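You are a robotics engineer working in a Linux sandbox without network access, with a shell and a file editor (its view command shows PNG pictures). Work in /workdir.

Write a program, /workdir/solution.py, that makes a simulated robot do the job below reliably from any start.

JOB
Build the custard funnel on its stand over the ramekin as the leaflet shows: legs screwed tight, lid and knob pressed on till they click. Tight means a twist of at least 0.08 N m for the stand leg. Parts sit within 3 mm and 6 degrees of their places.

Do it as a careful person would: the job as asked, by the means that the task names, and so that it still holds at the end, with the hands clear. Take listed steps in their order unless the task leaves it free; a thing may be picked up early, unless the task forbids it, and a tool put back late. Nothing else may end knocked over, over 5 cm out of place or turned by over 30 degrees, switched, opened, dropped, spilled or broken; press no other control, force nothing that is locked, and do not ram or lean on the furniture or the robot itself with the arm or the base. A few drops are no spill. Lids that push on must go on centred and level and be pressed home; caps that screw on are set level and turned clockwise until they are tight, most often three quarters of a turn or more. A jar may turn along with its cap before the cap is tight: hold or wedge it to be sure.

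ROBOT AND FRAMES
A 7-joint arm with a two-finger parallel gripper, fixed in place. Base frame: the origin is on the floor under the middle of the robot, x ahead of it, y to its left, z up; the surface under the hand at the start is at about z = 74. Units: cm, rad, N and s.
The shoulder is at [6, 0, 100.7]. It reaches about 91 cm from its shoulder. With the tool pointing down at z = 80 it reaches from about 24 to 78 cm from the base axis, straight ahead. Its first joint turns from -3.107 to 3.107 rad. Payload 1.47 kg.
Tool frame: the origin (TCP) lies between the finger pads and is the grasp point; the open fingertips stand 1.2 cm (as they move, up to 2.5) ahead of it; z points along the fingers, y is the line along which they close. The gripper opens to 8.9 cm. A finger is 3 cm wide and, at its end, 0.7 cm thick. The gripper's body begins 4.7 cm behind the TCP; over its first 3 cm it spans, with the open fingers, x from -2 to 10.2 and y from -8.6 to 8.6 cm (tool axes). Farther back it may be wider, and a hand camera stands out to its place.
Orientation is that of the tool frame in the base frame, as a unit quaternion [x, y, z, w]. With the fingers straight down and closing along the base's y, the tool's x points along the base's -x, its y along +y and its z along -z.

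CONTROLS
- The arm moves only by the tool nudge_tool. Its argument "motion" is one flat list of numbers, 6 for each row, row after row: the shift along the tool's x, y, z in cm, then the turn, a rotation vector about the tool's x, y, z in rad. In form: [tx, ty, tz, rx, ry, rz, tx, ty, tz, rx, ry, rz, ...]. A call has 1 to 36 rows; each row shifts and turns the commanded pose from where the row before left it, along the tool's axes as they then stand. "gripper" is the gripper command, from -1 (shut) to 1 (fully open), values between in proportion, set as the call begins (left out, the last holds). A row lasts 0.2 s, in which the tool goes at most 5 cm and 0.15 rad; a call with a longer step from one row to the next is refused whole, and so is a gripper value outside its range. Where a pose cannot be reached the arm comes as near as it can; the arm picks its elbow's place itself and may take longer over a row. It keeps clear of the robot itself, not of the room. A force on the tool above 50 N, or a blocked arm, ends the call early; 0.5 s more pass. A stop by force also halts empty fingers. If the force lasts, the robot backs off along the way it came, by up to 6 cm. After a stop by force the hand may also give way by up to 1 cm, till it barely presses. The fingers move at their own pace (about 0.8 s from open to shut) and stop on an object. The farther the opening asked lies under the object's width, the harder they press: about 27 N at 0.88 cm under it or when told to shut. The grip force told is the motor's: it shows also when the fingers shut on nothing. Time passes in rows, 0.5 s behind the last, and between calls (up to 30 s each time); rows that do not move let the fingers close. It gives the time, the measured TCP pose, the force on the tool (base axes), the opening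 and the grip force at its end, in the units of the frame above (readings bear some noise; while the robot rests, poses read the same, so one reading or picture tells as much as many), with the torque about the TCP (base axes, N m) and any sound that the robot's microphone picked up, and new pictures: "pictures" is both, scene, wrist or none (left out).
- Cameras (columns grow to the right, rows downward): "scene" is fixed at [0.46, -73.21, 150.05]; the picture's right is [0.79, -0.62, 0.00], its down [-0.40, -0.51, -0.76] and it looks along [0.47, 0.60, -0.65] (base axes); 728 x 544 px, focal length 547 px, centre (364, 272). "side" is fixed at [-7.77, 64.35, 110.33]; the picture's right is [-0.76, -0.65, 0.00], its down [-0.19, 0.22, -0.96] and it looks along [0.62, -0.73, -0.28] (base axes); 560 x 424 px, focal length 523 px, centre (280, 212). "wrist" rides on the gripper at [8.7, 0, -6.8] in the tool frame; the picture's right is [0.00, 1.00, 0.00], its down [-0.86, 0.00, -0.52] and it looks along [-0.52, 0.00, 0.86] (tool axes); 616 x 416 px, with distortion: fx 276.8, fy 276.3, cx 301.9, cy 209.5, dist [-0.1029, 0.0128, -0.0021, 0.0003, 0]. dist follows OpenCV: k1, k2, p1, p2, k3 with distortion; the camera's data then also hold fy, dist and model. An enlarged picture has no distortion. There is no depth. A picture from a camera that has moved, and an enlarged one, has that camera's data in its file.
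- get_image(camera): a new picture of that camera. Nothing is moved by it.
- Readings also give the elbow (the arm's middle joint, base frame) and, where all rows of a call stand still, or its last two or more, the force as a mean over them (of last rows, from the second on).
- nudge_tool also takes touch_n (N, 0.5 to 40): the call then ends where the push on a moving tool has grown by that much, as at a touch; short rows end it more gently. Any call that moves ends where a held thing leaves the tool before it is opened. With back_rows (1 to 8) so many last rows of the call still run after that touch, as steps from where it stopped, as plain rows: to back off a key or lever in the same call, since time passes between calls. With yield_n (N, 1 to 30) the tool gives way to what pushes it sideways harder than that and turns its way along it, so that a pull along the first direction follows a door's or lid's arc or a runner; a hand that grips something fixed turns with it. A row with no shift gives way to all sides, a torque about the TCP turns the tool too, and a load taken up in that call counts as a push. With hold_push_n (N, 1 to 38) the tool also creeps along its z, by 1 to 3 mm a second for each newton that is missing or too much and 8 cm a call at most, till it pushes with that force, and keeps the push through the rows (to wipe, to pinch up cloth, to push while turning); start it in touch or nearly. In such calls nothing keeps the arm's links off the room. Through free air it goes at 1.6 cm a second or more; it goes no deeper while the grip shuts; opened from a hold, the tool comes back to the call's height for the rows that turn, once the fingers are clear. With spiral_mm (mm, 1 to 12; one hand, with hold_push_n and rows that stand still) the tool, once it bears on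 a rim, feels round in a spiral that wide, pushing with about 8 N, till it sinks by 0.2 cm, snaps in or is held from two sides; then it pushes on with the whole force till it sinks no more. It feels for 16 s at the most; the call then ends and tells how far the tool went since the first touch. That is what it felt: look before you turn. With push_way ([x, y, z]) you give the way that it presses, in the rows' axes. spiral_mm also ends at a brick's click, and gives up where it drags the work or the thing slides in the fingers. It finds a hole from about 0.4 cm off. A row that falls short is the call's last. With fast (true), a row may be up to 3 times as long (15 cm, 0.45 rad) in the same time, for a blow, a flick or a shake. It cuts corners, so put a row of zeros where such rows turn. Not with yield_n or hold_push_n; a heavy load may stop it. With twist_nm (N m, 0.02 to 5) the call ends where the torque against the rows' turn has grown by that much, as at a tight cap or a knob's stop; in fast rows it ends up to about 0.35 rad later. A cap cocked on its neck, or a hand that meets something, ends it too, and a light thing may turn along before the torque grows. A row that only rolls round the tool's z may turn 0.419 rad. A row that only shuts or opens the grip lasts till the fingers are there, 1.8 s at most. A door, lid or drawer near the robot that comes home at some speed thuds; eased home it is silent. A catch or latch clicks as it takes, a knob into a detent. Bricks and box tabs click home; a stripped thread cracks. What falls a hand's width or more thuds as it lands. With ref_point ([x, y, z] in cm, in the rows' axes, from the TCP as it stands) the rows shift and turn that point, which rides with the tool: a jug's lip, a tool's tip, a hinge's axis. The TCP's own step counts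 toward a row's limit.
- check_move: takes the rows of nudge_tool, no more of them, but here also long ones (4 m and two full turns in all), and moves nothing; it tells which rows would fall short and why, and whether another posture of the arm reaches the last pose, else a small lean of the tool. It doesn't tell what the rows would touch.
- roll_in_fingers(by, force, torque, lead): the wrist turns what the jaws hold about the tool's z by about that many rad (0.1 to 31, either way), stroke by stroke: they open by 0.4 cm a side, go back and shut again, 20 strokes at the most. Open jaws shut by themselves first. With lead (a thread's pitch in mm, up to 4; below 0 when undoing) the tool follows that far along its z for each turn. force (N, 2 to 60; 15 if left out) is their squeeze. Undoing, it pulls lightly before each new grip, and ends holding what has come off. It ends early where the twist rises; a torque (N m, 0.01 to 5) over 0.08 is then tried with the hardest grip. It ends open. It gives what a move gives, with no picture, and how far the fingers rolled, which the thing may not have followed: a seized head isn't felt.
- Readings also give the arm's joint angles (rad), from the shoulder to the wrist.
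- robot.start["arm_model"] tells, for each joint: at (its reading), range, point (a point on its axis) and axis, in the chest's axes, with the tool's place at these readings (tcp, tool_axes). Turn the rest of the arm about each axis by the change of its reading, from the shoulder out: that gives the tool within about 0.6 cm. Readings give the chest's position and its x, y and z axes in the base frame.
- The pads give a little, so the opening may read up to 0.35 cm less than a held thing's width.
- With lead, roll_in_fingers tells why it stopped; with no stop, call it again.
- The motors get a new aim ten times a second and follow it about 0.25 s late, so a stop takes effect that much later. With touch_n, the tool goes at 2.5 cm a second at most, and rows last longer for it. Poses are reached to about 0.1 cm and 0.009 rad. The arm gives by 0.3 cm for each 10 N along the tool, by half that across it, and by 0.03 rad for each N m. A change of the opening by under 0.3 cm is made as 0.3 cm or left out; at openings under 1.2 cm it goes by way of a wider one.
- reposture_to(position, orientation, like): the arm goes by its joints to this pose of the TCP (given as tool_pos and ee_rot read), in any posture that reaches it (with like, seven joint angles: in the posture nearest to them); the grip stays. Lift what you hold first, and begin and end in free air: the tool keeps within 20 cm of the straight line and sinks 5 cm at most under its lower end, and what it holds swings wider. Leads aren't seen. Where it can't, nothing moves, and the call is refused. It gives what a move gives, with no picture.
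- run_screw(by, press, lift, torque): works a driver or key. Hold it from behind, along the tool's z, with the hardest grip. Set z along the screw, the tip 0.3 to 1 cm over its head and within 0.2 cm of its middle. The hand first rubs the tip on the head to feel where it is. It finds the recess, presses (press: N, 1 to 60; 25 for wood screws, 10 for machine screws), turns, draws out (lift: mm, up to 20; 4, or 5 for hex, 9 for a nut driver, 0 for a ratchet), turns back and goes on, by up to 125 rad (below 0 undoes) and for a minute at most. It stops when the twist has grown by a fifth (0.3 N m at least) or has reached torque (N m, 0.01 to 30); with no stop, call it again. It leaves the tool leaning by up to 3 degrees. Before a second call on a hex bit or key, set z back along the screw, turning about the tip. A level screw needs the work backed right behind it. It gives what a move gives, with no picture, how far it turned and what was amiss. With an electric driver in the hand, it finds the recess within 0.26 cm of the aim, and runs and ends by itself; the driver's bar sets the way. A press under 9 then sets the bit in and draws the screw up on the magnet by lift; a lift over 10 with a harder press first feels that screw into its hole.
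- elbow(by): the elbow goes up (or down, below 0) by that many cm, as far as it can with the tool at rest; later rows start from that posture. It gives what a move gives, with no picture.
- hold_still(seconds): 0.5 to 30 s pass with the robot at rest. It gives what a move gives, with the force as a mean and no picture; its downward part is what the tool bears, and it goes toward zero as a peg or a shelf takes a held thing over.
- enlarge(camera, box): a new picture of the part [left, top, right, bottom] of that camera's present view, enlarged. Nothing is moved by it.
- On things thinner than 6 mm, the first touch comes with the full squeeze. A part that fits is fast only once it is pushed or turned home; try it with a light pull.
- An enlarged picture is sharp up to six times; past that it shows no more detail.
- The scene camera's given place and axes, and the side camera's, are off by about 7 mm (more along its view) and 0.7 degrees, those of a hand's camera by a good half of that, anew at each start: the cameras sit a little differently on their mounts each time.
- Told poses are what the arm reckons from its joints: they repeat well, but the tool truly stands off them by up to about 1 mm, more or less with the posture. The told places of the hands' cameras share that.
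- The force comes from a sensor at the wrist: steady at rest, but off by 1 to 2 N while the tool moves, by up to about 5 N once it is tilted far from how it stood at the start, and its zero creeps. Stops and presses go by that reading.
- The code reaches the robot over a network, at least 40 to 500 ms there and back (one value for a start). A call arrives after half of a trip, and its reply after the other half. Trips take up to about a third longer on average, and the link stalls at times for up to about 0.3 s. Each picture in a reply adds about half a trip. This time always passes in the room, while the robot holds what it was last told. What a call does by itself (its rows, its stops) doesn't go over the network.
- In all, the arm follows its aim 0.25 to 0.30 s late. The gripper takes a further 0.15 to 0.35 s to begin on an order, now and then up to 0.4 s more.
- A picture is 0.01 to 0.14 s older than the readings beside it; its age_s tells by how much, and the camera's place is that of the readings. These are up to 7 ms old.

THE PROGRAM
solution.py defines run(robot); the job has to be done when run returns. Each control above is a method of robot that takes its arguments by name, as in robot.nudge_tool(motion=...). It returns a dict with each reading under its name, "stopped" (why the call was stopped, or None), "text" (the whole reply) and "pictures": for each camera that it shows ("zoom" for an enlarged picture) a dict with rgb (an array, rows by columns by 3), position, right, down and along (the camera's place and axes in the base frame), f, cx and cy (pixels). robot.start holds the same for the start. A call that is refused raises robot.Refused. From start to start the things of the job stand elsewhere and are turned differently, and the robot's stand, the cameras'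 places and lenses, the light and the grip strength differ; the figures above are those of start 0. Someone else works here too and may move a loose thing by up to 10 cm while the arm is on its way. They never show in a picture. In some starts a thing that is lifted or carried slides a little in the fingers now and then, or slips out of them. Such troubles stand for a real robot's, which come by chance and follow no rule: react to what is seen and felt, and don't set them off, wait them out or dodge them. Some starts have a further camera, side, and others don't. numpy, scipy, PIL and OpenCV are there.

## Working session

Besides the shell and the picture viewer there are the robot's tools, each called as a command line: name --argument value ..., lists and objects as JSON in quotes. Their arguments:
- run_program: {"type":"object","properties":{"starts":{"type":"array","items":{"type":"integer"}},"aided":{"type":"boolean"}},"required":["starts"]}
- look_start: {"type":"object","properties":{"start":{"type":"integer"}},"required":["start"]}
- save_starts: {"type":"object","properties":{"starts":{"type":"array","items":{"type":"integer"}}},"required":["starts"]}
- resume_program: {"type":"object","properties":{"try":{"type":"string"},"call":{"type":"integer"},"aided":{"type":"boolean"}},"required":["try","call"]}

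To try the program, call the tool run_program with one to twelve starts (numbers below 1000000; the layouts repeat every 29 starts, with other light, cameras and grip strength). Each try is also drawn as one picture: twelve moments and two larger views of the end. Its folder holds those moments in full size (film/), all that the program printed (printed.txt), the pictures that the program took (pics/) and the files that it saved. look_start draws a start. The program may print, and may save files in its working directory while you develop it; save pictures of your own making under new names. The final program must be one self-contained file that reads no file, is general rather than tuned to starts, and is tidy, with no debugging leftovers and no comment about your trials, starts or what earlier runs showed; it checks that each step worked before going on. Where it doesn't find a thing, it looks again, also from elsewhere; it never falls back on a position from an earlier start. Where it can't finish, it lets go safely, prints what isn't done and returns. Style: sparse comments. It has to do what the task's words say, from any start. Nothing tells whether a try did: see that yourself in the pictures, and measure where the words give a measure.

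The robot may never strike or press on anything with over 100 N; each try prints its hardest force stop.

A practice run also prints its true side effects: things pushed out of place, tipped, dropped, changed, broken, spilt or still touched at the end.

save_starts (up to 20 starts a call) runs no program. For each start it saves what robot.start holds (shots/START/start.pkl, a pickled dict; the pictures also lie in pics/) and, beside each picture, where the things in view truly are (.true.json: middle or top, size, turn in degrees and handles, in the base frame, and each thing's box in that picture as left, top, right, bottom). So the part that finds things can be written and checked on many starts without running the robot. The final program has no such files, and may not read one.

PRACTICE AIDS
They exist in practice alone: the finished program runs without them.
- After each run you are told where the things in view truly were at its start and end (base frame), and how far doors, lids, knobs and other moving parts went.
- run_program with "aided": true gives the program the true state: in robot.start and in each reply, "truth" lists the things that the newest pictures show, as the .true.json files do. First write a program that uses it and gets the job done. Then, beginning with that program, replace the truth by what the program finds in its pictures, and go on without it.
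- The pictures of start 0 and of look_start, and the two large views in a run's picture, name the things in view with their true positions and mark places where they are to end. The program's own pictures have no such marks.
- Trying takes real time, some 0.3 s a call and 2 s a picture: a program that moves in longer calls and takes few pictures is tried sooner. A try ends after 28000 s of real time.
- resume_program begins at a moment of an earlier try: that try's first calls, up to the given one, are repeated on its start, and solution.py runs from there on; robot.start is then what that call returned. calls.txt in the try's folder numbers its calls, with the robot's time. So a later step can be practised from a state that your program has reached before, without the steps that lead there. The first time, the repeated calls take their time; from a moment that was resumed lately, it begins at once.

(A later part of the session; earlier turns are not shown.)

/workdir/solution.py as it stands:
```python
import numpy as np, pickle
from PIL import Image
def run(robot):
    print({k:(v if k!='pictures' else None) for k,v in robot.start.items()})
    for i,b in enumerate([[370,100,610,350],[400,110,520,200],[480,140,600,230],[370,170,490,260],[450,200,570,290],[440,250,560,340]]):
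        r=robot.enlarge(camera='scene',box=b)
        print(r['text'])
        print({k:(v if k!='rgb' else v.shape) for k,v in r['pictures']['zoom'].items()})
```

View /workdir/pics/m1.png

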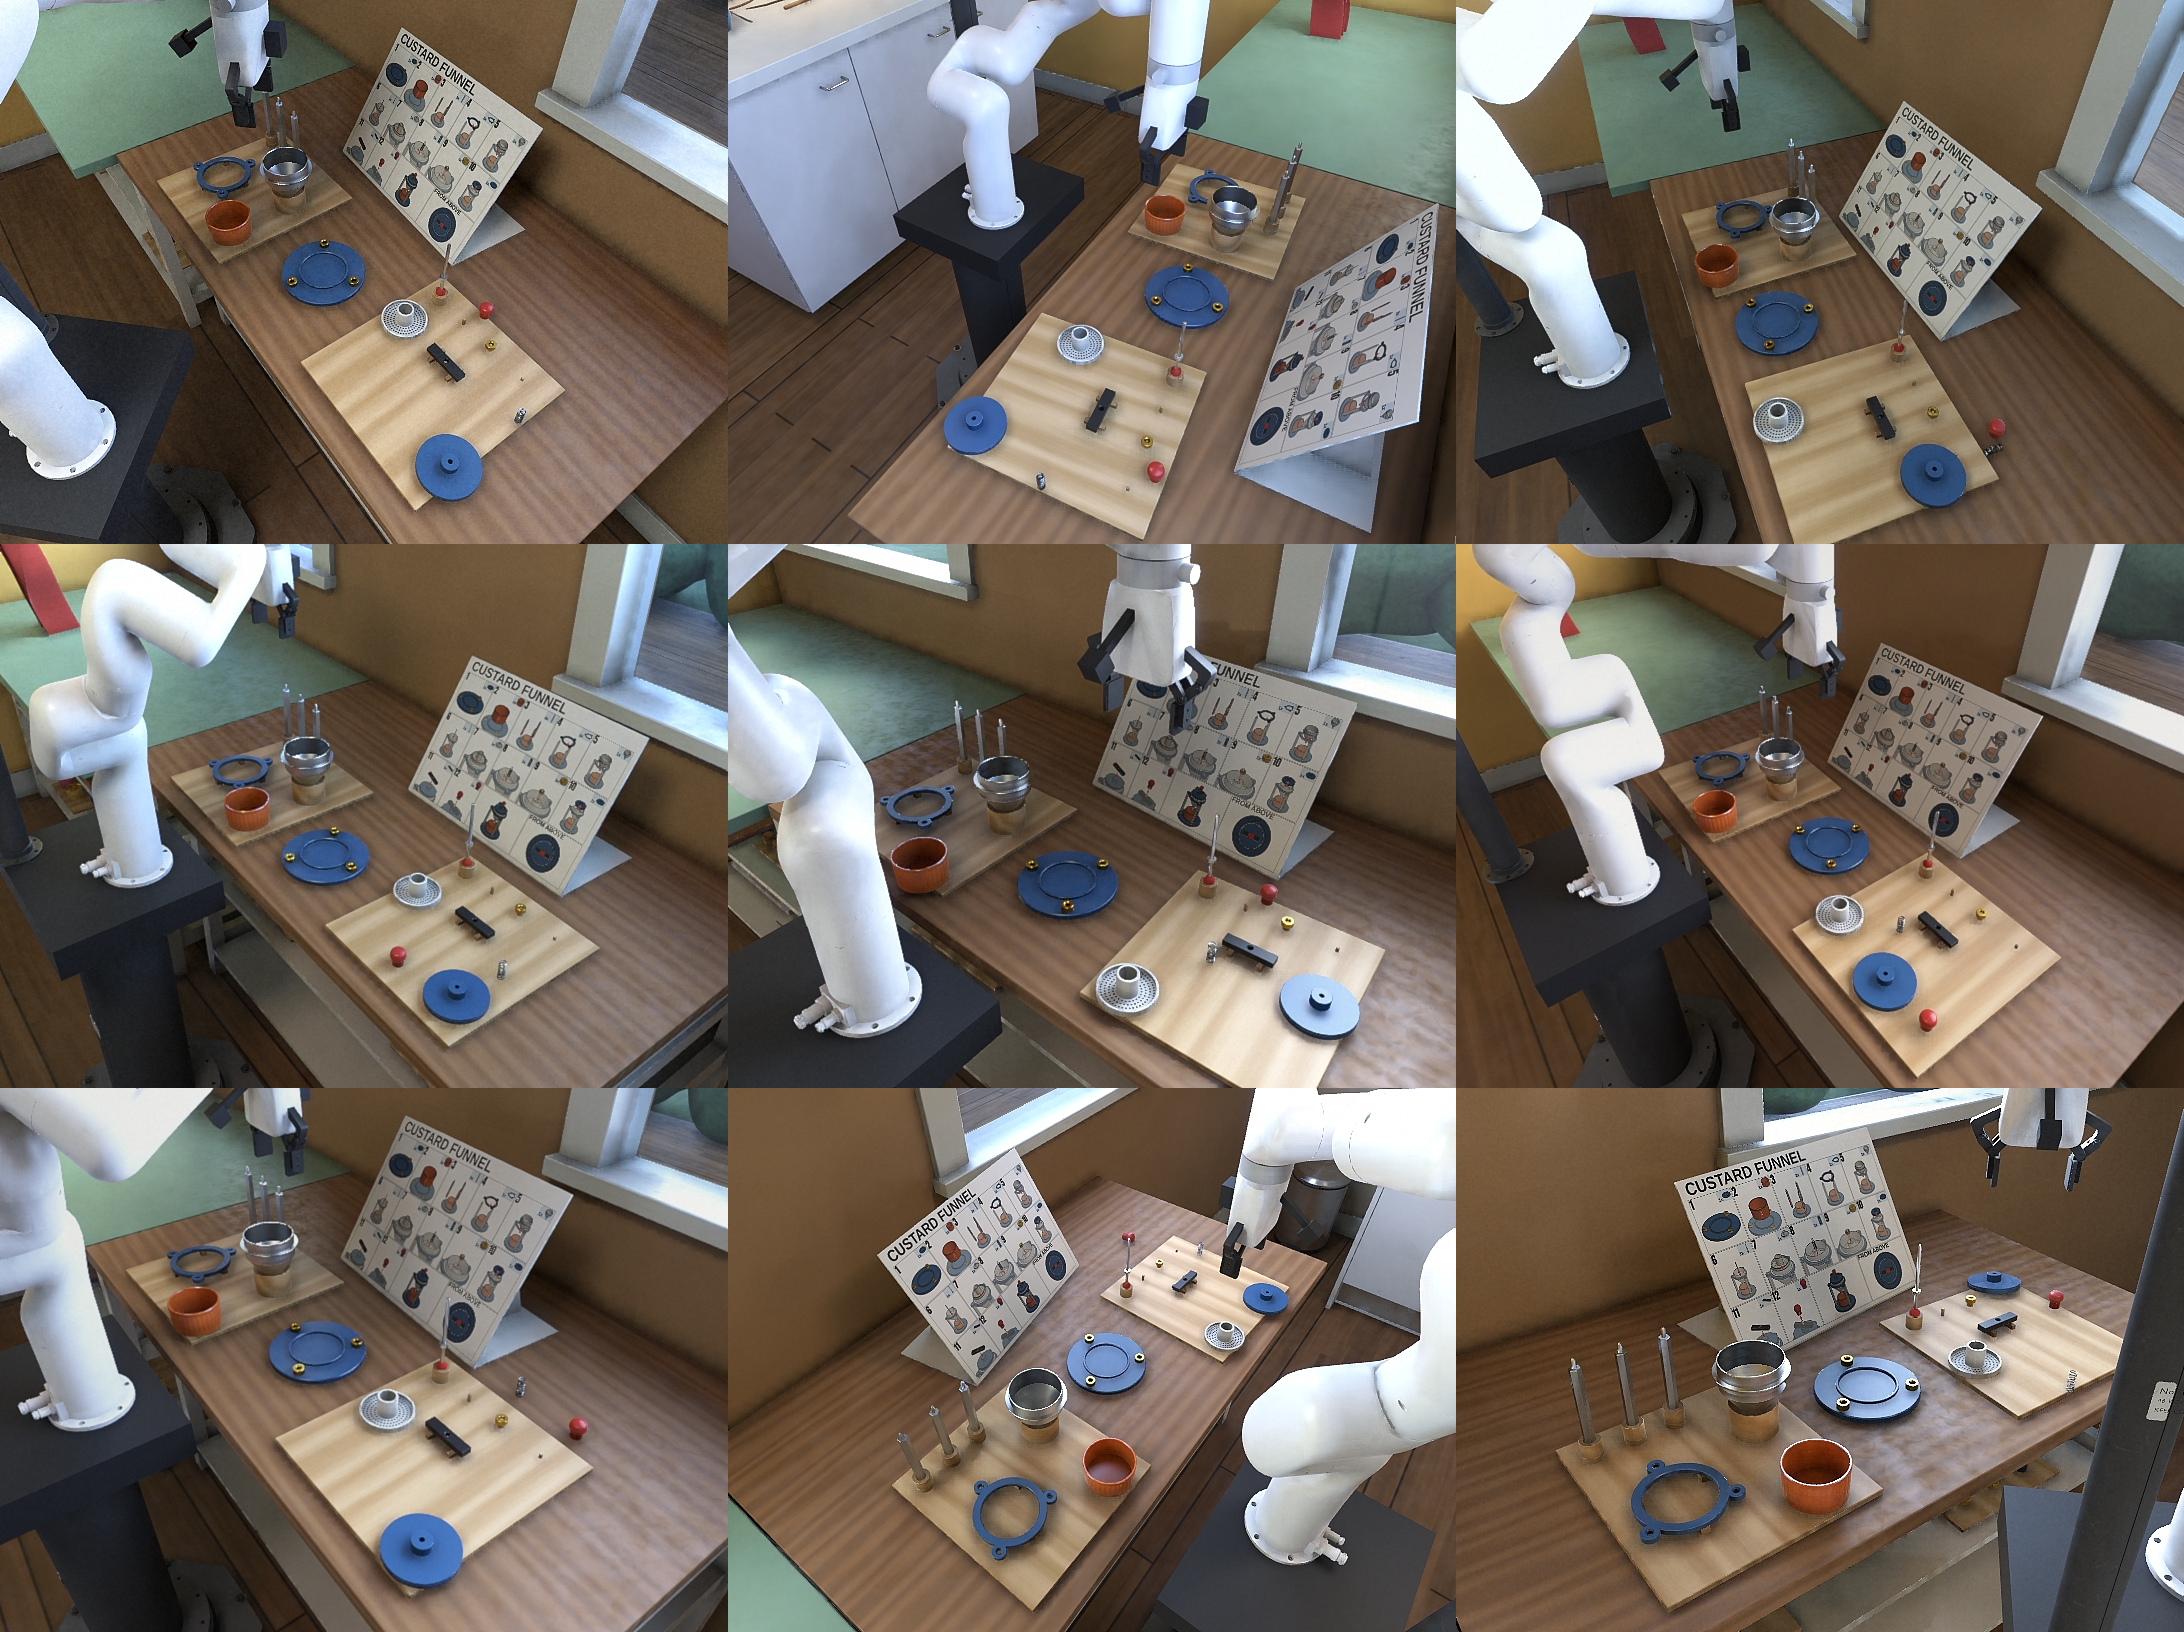

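```bash
cd /workdir; mkdir -p dev; cat > dev/base0.py <<'E'
import numpy as np, pickle, cv2
from scipy.spatial.transform import Rotation as Rot
DOWN=np.diag([-1.,1.,-1.])
def rz(a): return Rot.from_rotvec([0,0,a]).as_matrix()
def ry(a): return Rot.from_rotvec([0,a,0]).as_matrix()
def rx(a): return Rot.from_rotvec([a,0,0]).as_matrix()
CAMP=np.array([8.7,0,-6.8]); CAMA=np.array([-0.5186,0,0.855])
class Arm:
    def __init__(s,robot):
        s.r=robot; s.take(robot.start)
    def take(s,d):
        s.d=d; s.p=np.array(d['tool_pos'],float); s.R=Rot.from_quat(d['ee_rot']).as_matrix(); return d
    def rows(s,p,R,step=4.0,turn=0.13,p0=None,R0=None):
        p0=s.p if p0 is None else p0; R0=s.R if R0 is None else R0
        rv=Rot.from_matrix(R0.T@R).as_rotvec()
        n=max(1,int(np.ceil(np.linalg.norm(p-p0)/step)),int(np.ceil(np.linalg.norm(rv)/turn)))
        out=[]; Rc=R0
        for i in range(n):
            out.append(np.r_[Rc.T@(p-p0)/n,rv/n]); Rc=Rc@Rot.from_rotvec(rv/n).as_matrix()
        return out
    def go(s,p,R=None,step=4.0,turn=0.13,**k):
        p=np.array(p,float); R=s.R if R is None else R
        rows=s.rows(p,R,step,turn)
        for i in range(0,len(rows),36):
            d=s.take(s.r.nudge_tool(motion=[float(x) for x in np.ravel(rows[i:i+36])],**k))
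            if d['stopped']: print('STOP',d['text']); break
        return d
    def aim(s,target,R,dist):
        return np.array(target)-R@(CAMA*dist)-R@CAMP
    def zoom(s,P,size,cam='wrist'):
        q=s.R.T@(np.array(P)-s.p)-CAMP
        x=q[1]; z=q@CAMA; y=q@np.array([-0.855,0,-0.5186])
        u,v=301.9+276.8*x/z,209.5+276.3*y/z
        h=276.8*size/2/z
        return s.r.enlarge(camera='wrist',box=[max(0,int(u-h*1.48)),max(0,int(v-h)),min(616,int(u+h*1.48)),min(416,int(v+h))])
E
cat dev/base0.py > solution.py; cat >> solution.py <<'E'
def run(robot):
    a=Arm(robot)
    R=DOWN.copy()
    d=a.go([46,-8,106],R); print(d['text'])
    R=ry(-0.45)@DOWN
    d=a.go(a.aim([76,-7,90],R,38),R,pictures='wrist'); print(d['text'])
    for v in (60,130,200):
      for u in (130,230,330):
        robot.enlarge(camera='wrist',box=[u,v,u+154,v+104])
E
```

```text
(no output)
```

run_program --starts '[0]' --aided true

```text
start 0: the program ran to its end; ended at 5 s after 11 calls; force stops 0; side effects: none; picture: runs/003_start0/film.png
truly, at the start (base frame, cm): stand foot middle [47.8, -10.4, 75.1], turned -81.0 degrees; orange ramekin middle [36.6, 9.4, 77.3], turned 161.0 degrees; stand ring middle [42.3, 26.3, 76.3], turned -87.0 degrees; steel funnel middle [49.6, 11.3, 80.8], turned -87.0 degrees; plunger middle [56.8, -27.5, 82.4], turned -90.0 degrees; strainer disc middle [30.6, -27.1, 76.6], turned 51.0 degrees; coil spring middle [51.9, -48.8, 76.5], turned 110.0 degrees; spring collar middle [56.8, -40.5, 76.1], turned -90.0 degrees; finger bar middle [48.3, -38.5, 76.2], turned -90.0 degrees; stand leg middle [56.1, 31.9, 82.7], turned -87.0 degrees; stand leg middle [56.4, 25.9, 82.7], turned -87.0 degrees; stand leg middle [56.7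, 19.9, 82.7], turned -87.0 degrees; funnel lid middle [44.3, -53.8, 76.1], turned 7.0 degrees; plunger knob middle [41.1, -35.0, 76.4], turned -78.0 degrees; funnel stand board middle [45.2, 19.9, 76.7], turned -87.0 degrees
truly, at the end (base frame, cm): stand foot middle [47.8, -10.4, 75.1], turned -81.0 degrees; orange ramekin middle [36.6, 9.4, 77.3], turned 161.0 degrees; stand ring middle [42.3, 26.3, 76.3], turned -87.0 degrees; steel funnel middle [49.6, 11.3, 80.8], turned -87.0 degrees; plunger middle [56.8, -27.5, 82.4], turned -90.0 degrees; strainer disc middle [30.6, -27.1, 76.6], turned 51.0 degrees; coil spring middle [51.9, -48.8, 76.5], turned 110.0 degrees; spring collar middle [56.8, -40.5, 76.1], turned -90.0 degrees; finger bar middle [48.3, -38.5, 76.2], turned -90.0 degrees; stand leg middle [56.1, 31.9, 82.7], turned -87.0 degrees; stand leg middle [56.4, 25.9, 82.7], turned -87.0 degrees; stand leg middle [56.7, 19.9, 82.7], turned -87.0 degrees; funnel lid middle [44.3, -53.8, 76.1], turned 7.0 degrees; plunger knob middle [41.1, -35.0, 76.4], turned -78.0 degrees; funnel leaflet middle [76.5, -15.4, 87.3], turned -97.0 degrees; funnel stand board middle [45.2, 19.9, 76.7], turned -87.0 degrees
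clock: 2.4
tool_pos: [45.97, -8.01, 106.01]
ee_rot: [-0.002, 1.0, 0.001, 0.0]
wrist_force: [0.0, 0.0, 0.1]
ft_torque: [0.0, 0.01, 0.0]
width: 8.87
grasp_force: 0.1
joint angles: [0.852, -0.412, -0.866, 2.016, -0.312, 1.41, -3.063]
elbow: [3.29, -9.09, 128.9]
joints allow a turn about the tool's z of: [6.283, -0.698]
chest position: [0.0, 0.03, 100.71]
chest axes: [[1.0, 0.0, 0.0], [0.0, 1.0, 0.0], [0.0, 0.0, 1.0]]
clock: 3.9
tool_pos: [54.9, -7.01, 108.3]
ee_rot: [0.004, 0.975, -0.002, 0.222]
wrist_force: [0.5, -0.1, -0.4]
ft_torque: [0.02, 0.03, 0.01]
width: 8.87
grasp_force: 0.0
joint angles: [0.901, -0.485, -0.895, 2.136, -0.478, 0.902, -2.936]
elbow: [2.5, -10.98, 128.1]
joints allow a turn about the tool's z of: [6.283, -0.524]
chest position: [-0.01, 0.03, 100.71]
chest axes: [[1.0, 0.0, 0.0], [0.0, 1.0, 0.0], [0.0, 0.0, 1.0]]
```

```bash
cd /workdir; ls runs/003_start0/pics; cat runs/003_start0/calls.txt | cut -c1-200
```

```text
000_scene.json
000_scene.png
000_side.json
000_side.png
000_wrist.json
000_wrist.png
002_wrist.json
002_wrist.png
003_zoom.json
003_zoom.png
004_zoom.json
004_zoom.png
005_zoom.json
005_zoom.png
006_zoom.json
006_zoom.png
007_zoom.json
007_zoom.png
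008_zoom.json
008_zoom.png
009_zoom.json
009_zoom.png
010_zoom.json
010_zoom.png
011_zoom.json
011_zoom.png
1 2.4 s nudge_tool
2 3.9 s nudge_tool
3 4.0 s enlarge
4 4.1 s enlarge
5 4.2 s enlarge
6 4.4 s enlarge
7 4.5 s enlarge
8 4.6 s enlarge
9 4.7 s enlarge
10 4.8 s enlarge
11 5.0 s enlarge
```

View /workdir/runs/003_start0/pics/001_wrist.png

```text
The path /workdir/runs/003_start0/pics/001_wrist.png does not exist. Please provide a valid path.
```

View /workdir/runs/003_start0/pics/002_wrist.png

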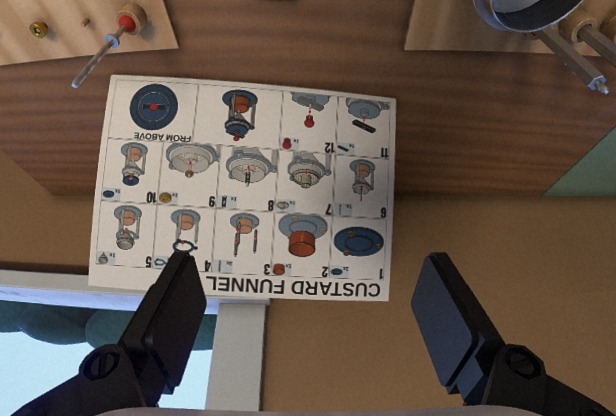

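```bash
cd /workdir; cat > dev/mont.py <<'E'
import sys
from PIL import Image, ImageDraw
out,cols,scale=sys.argv[1],int(sys.argv[2]),float(sys.argv[3]); fs=sys.argv[4:]
ims=[Image.open(f).convert('RGB') for f in fs]
ims=[i.resize((int(i.width*scale),int(i.height*scale)),Image.LANCZOS) for i in ims]
w=max(i.width for i in ims); h=max(i.height for i in ims)
W=Image.new('RGB',(w*cols,h*((len(ims)+cols-1)//cols)))
for k,i in enumerate(ims):
    ImageDraw.Draw(i).text((3,3),'/'.join(fs[k].split('/')[-3:]).replace('/pics','').replace('.png',''),fill=(255,255,0))
    W.paste(i,((k%cols)*w,(k//cols)*h))
W.save(out)
E
python3 dev/mont.py pics/m.png 3 1 runs/003_start0/pics/*_zoom.png; cat runs/003_start0/pics/003_zoom.json
```

```text
{"position": [44.07, -6.96, 110.72], "right": [0.0094, 1.0, -0.0032], "down": [0.5449, -0.0025, 0.8385], "along": [0.8385, -0.0097, -0.5449], "f": 1003.3, "cx": 676.0, "cy": 582.6, "age_s": 0.034}
```

View /workdir/pics/m.png

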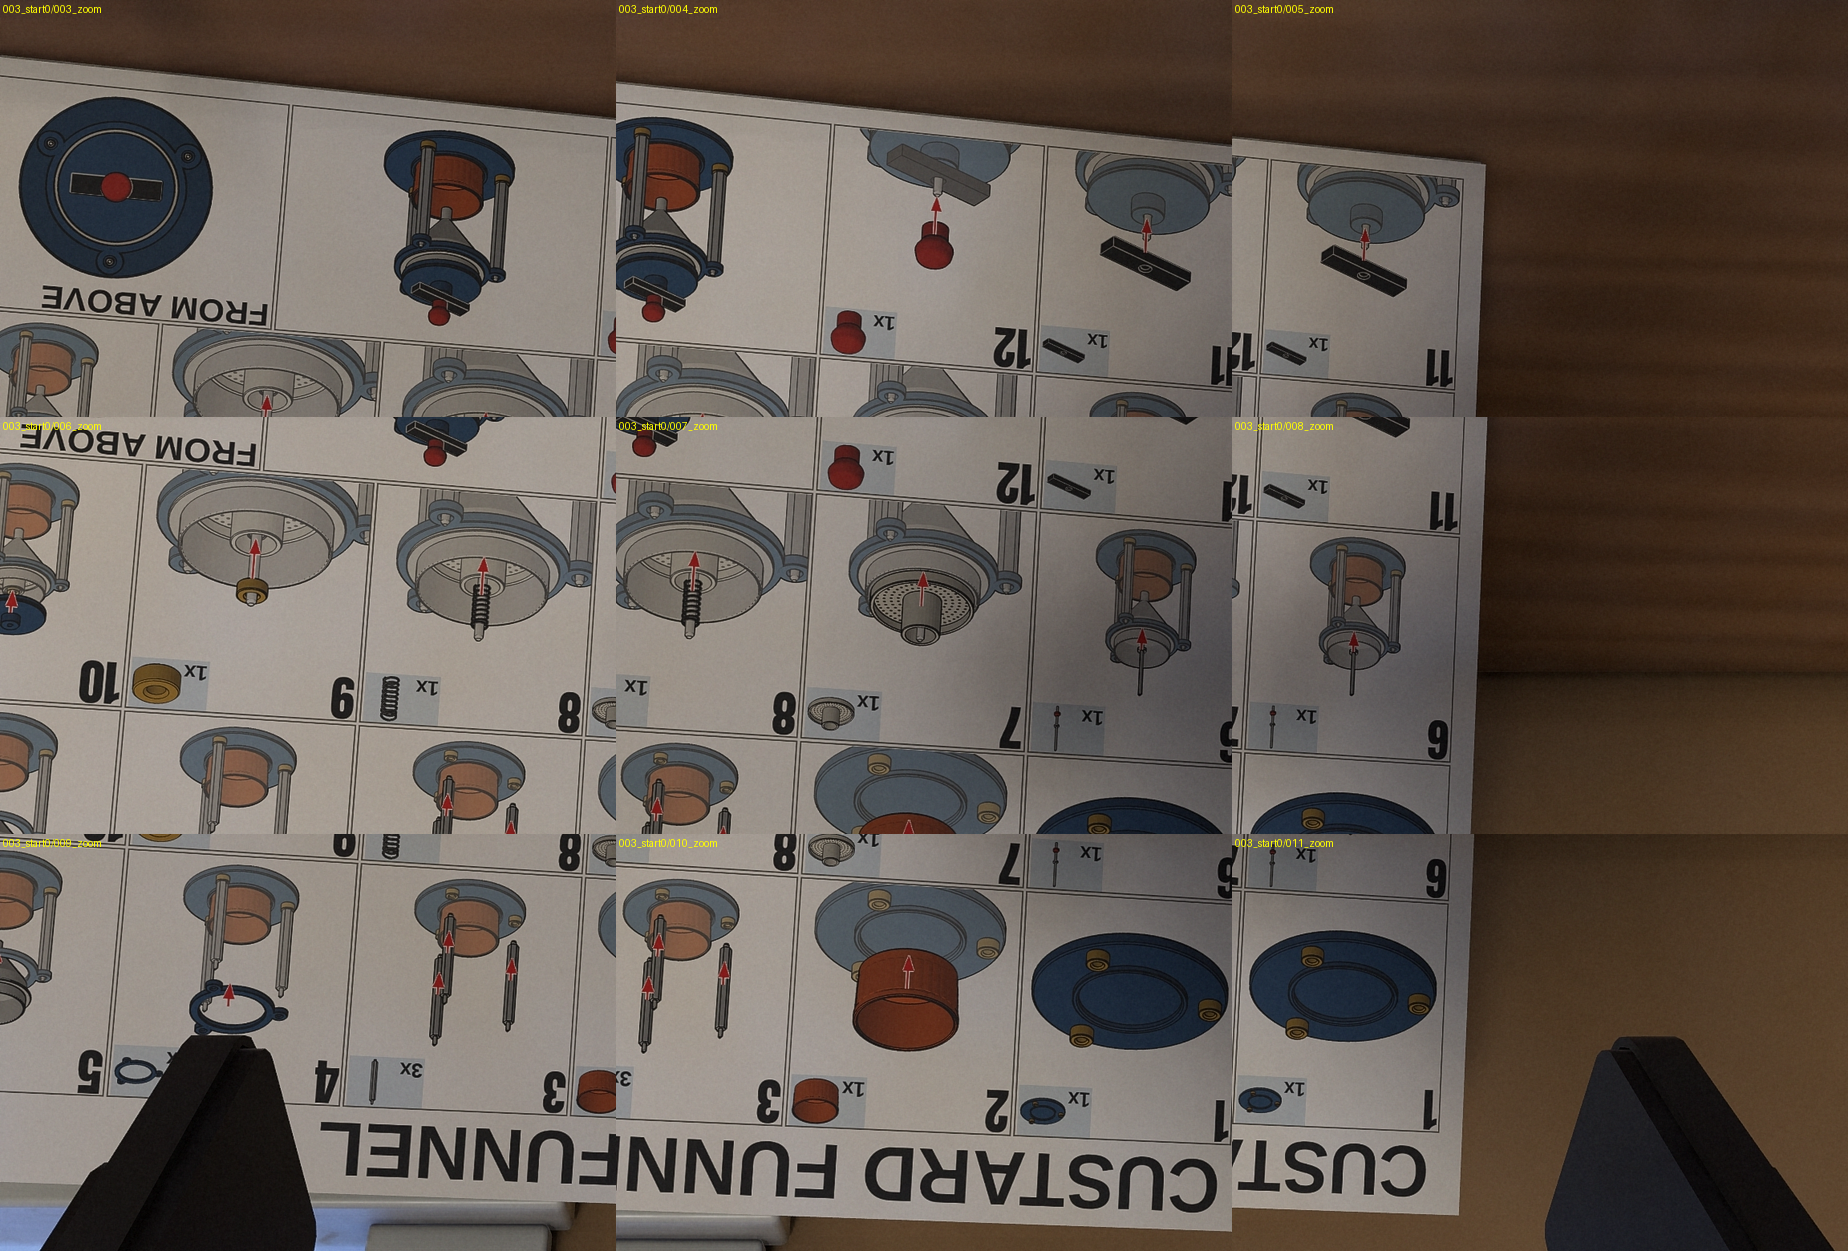

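```bash
cd /workdir; cat dev/base0.py > solution.py; cat >> solution.py <<'E'
def run(robot):
    a=Arm(robot)
    T={}
    for t in robot.start['truth']: T.setdefault(t['name'],[]).append(t)
    def view(name,k,size,dist,tilt=0,yaw=0,dz=0):
        P=np.array(T[name][k]['centre'])+[0,0,dz]
        R=rz(yaw)@ry(-tilt)@DOWN
        p=a.aim(P,R,dist)
        if np.linalg.norm(p[:2]-a.p[:2])>2: 
            a.go([a.p[0],a.p[1],max(a.p[2],98)]); a.go([p[0],p[1],max(p[2],98)],R)
        a.go(p,R); a.zoom(P,size); print(name,a.p,a.d['joint angles'])
    view('stand leg',1,18,27,0.5)
    a.zoom(np.array(T['stand leg'][1]['centre'])+[0,0,6.5],4)
    a.zoom(np.array(T['stand leg'][1]['centre'])+[0,0,-6],4)
    view('stand ring',0,15,26,-0.3)
    view('steel funnel',0,13,25,-0.4,dz=3)
    view('steel funnel',0,14,30,0.6,yaw=1.0)
    view('orange ramekin',0,11,25,0)
    view('stand foot',0,18,25,0)
    a.zoom(np.array(T['stand foot'][0]['centre'])+[0,0,0],6)
    view('plunger',0,17,25,0.6,yaw=-0.6)
    a.zoom(np.array(T['plunger'][0]['centre'])+[0,0,6],4)
    a.zoom(np.array(T['plunger'][0]['centre'])+[0,0,-4],7)
    view('strainer disc',0,9,20,0,yaw=-0.8)
    view('plunger knob',0,4,17,0.3,yaw=-0.8)
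    view('finger bar',0,6,17,0,yaw=-0.8)
    view('spring collar',0,3,17,0,yaw=-0.8)
    view('coil spring',0,4,17,0.3,yaw=-0.8)
    view('funnel lid',0,9,20,0.4,yaw=-1.2)
E
```

```text
(no output)
```

run_program --starts '[0]' --aided true

```text
start 0: the program ran to its end; ended at 55 s after 55 calls; force stops 0; side effects: none; picture: runs/004_start0/film.png
truly, at the start (base frame, cm): stand foot middle [47.8, -10.4, 75.1], turned -81.0 degrees; orange ramekin middle [36.6, 9.4, 77.3], turned 161.0 degrees; stand ring middle [42.3, 26.3, 76.3], turned -87.0 degrees; steel funnel middle [49.6, 11.3, 80.8], turned -87.0 degrees; plunger middle [56.8, -27.5, 82.4], turned -90.0 degrees; strainer disc middle [30.6, -27.1, 76.6], turned 51.0 degrees; coil spring middle [51.9, -48.8, 76.5], turned 110.0 degrees; spring collar middle [56.8, -40.5, 76.1], turned -90.0 degrees; finger bar middle [48.3, -38.5, 76.2], turned -90.0 degrees; stand leg middle [56.1, 31.9, 82.7], turned -87.0 degrees; stand leg middle [56.4, 25.9, 82.7], turned -87.0 degrees; stand leg middle [56.7, 19.9, 82.7], turned -87.0 degrees; funnel lid middle [44.3, -53.8, 76.1], turned 7.0 degrees; plunger knob middle [41.1, -35.0, 76.4], turned -78.0 degrees; funnel stand board middle [45.2, 19.9, 76.7], turned -87.0 degrees
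truly, at the end (base frame, cm): stand foot middle [47.8, -10.4, 75.1], turned -81.0 degrees; orange ramekin middle [36.6, 9.4, 77.3], turned 161.0 degrees; stand ring middle [42.3, 26.3, 76.3], turned -87.0 degrees; steel funnel middle [49.6, 11.3, 80.8], turned -87.0 degrees; plunger middle [56.8, -27.5, 82.4], turned -90.0 degrees; strainer disc middle [30.6, -27.1, 76.6], turned 51.0 degrees; coil spring middle [51.9, -48.8, 76.5], turned 110.0 degrees; spring collar middle [56.8, -40.5, 76.1], turned -90.0 degrees; finger bar middle [48.3, -38.5, 76.2], turned -90.0 degrees; stand leg middle [56.1, 31.9, 82.7], turned -87.0 degrees; stand leg middle [56.4, 25.9, 82.7], turned -87.0 degrees; stand leg middle [56.7, 19.9, 82.7], turned -87.0 degrees; funnel lid middle [44.3, -53.8, 76.1], turned 7.0 degrees; plunger knob middle [41.1, -35.0, 76.4], turned -78.0 degrees; funnel valve board middle [45.3, -38.5, 75.6], turned -90.0 degrees; cap nut middle [45.3, -48.5, 41.8], turned -90.0 degrees
stand leg [43.89 25.94 94.42] [0.482, -0.225, 0.199, 2.485, -0.531, 0.545, -2.04]
stand ring [42.3  26.31 92.45] [0.504, 0.168, 0.045, 1.937, 0.155, 1.295, -2.658]
steel funnel [51.3  11.23 98.83] [0.267, 0.311, -0.079, 1.555, 0.098, 1.667, -2.964]
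steel funnel [42.24 -0.26 98.19] [-1.463, 2.058, 2.318, 2.443, -1.281, 1.948, -3.058]
orange ramekin [32.31  9.46 91.85] [-1.433, 1.447, 2.142, 2.63, -1.005, 1.721, -1.864]
stand foot [ 43.5  -10.31  89.73] [-1.641, 1.635, 1.988, 2.309, -1.328, 1.923, -2.447]
plunger [ 47.19 -20.99  91.96] [-1.997, 1.689, 1.916, 2.574, -1.897, 1.602, -2.044]
strainer disc [ 29.38 -25.83  86.8 ] [-2.318, 1.731, 1.953, 2.473, -1.361, 1.937, -2.178]
plunger knob [ 39.44 -33.28  83.71] [-2.206, 1.709, 1.765, 2.367, -1.772, 1.621, -2.224]
finger bar [ 48.22 -38.41  83.93] [-1.705, 1.55, 1.752, 1.676, -1.531, 1.751, -2.361]
spring collar [ 56.84 -40.46  83.84] [-1.384, 1.51, 1.709, 1.257, -1.555, 1.717, -2.463]
coil spring [ 50.16 -47.17  83.99] [-1.784, 1.576, 1.703, 1.672, -1.758, 1.473, -2.456]
funnel lid [ 42.36 -48.54  84.94] [-2.012, 1.545, 1.698, 1.925, -1.857, 1.503, -2.035]
```

```bash
cd /workdir; python3 dev/mont.py pics/m.png 3 1 $(ls runs/004_start0/pics/*_zoom.png | head -9);  python3 dev/mont.py pics/m2.png 3 1 $(ls runs/004_start0/pics/*_zoom.png | tail -9)
```

```text
(no output)
```

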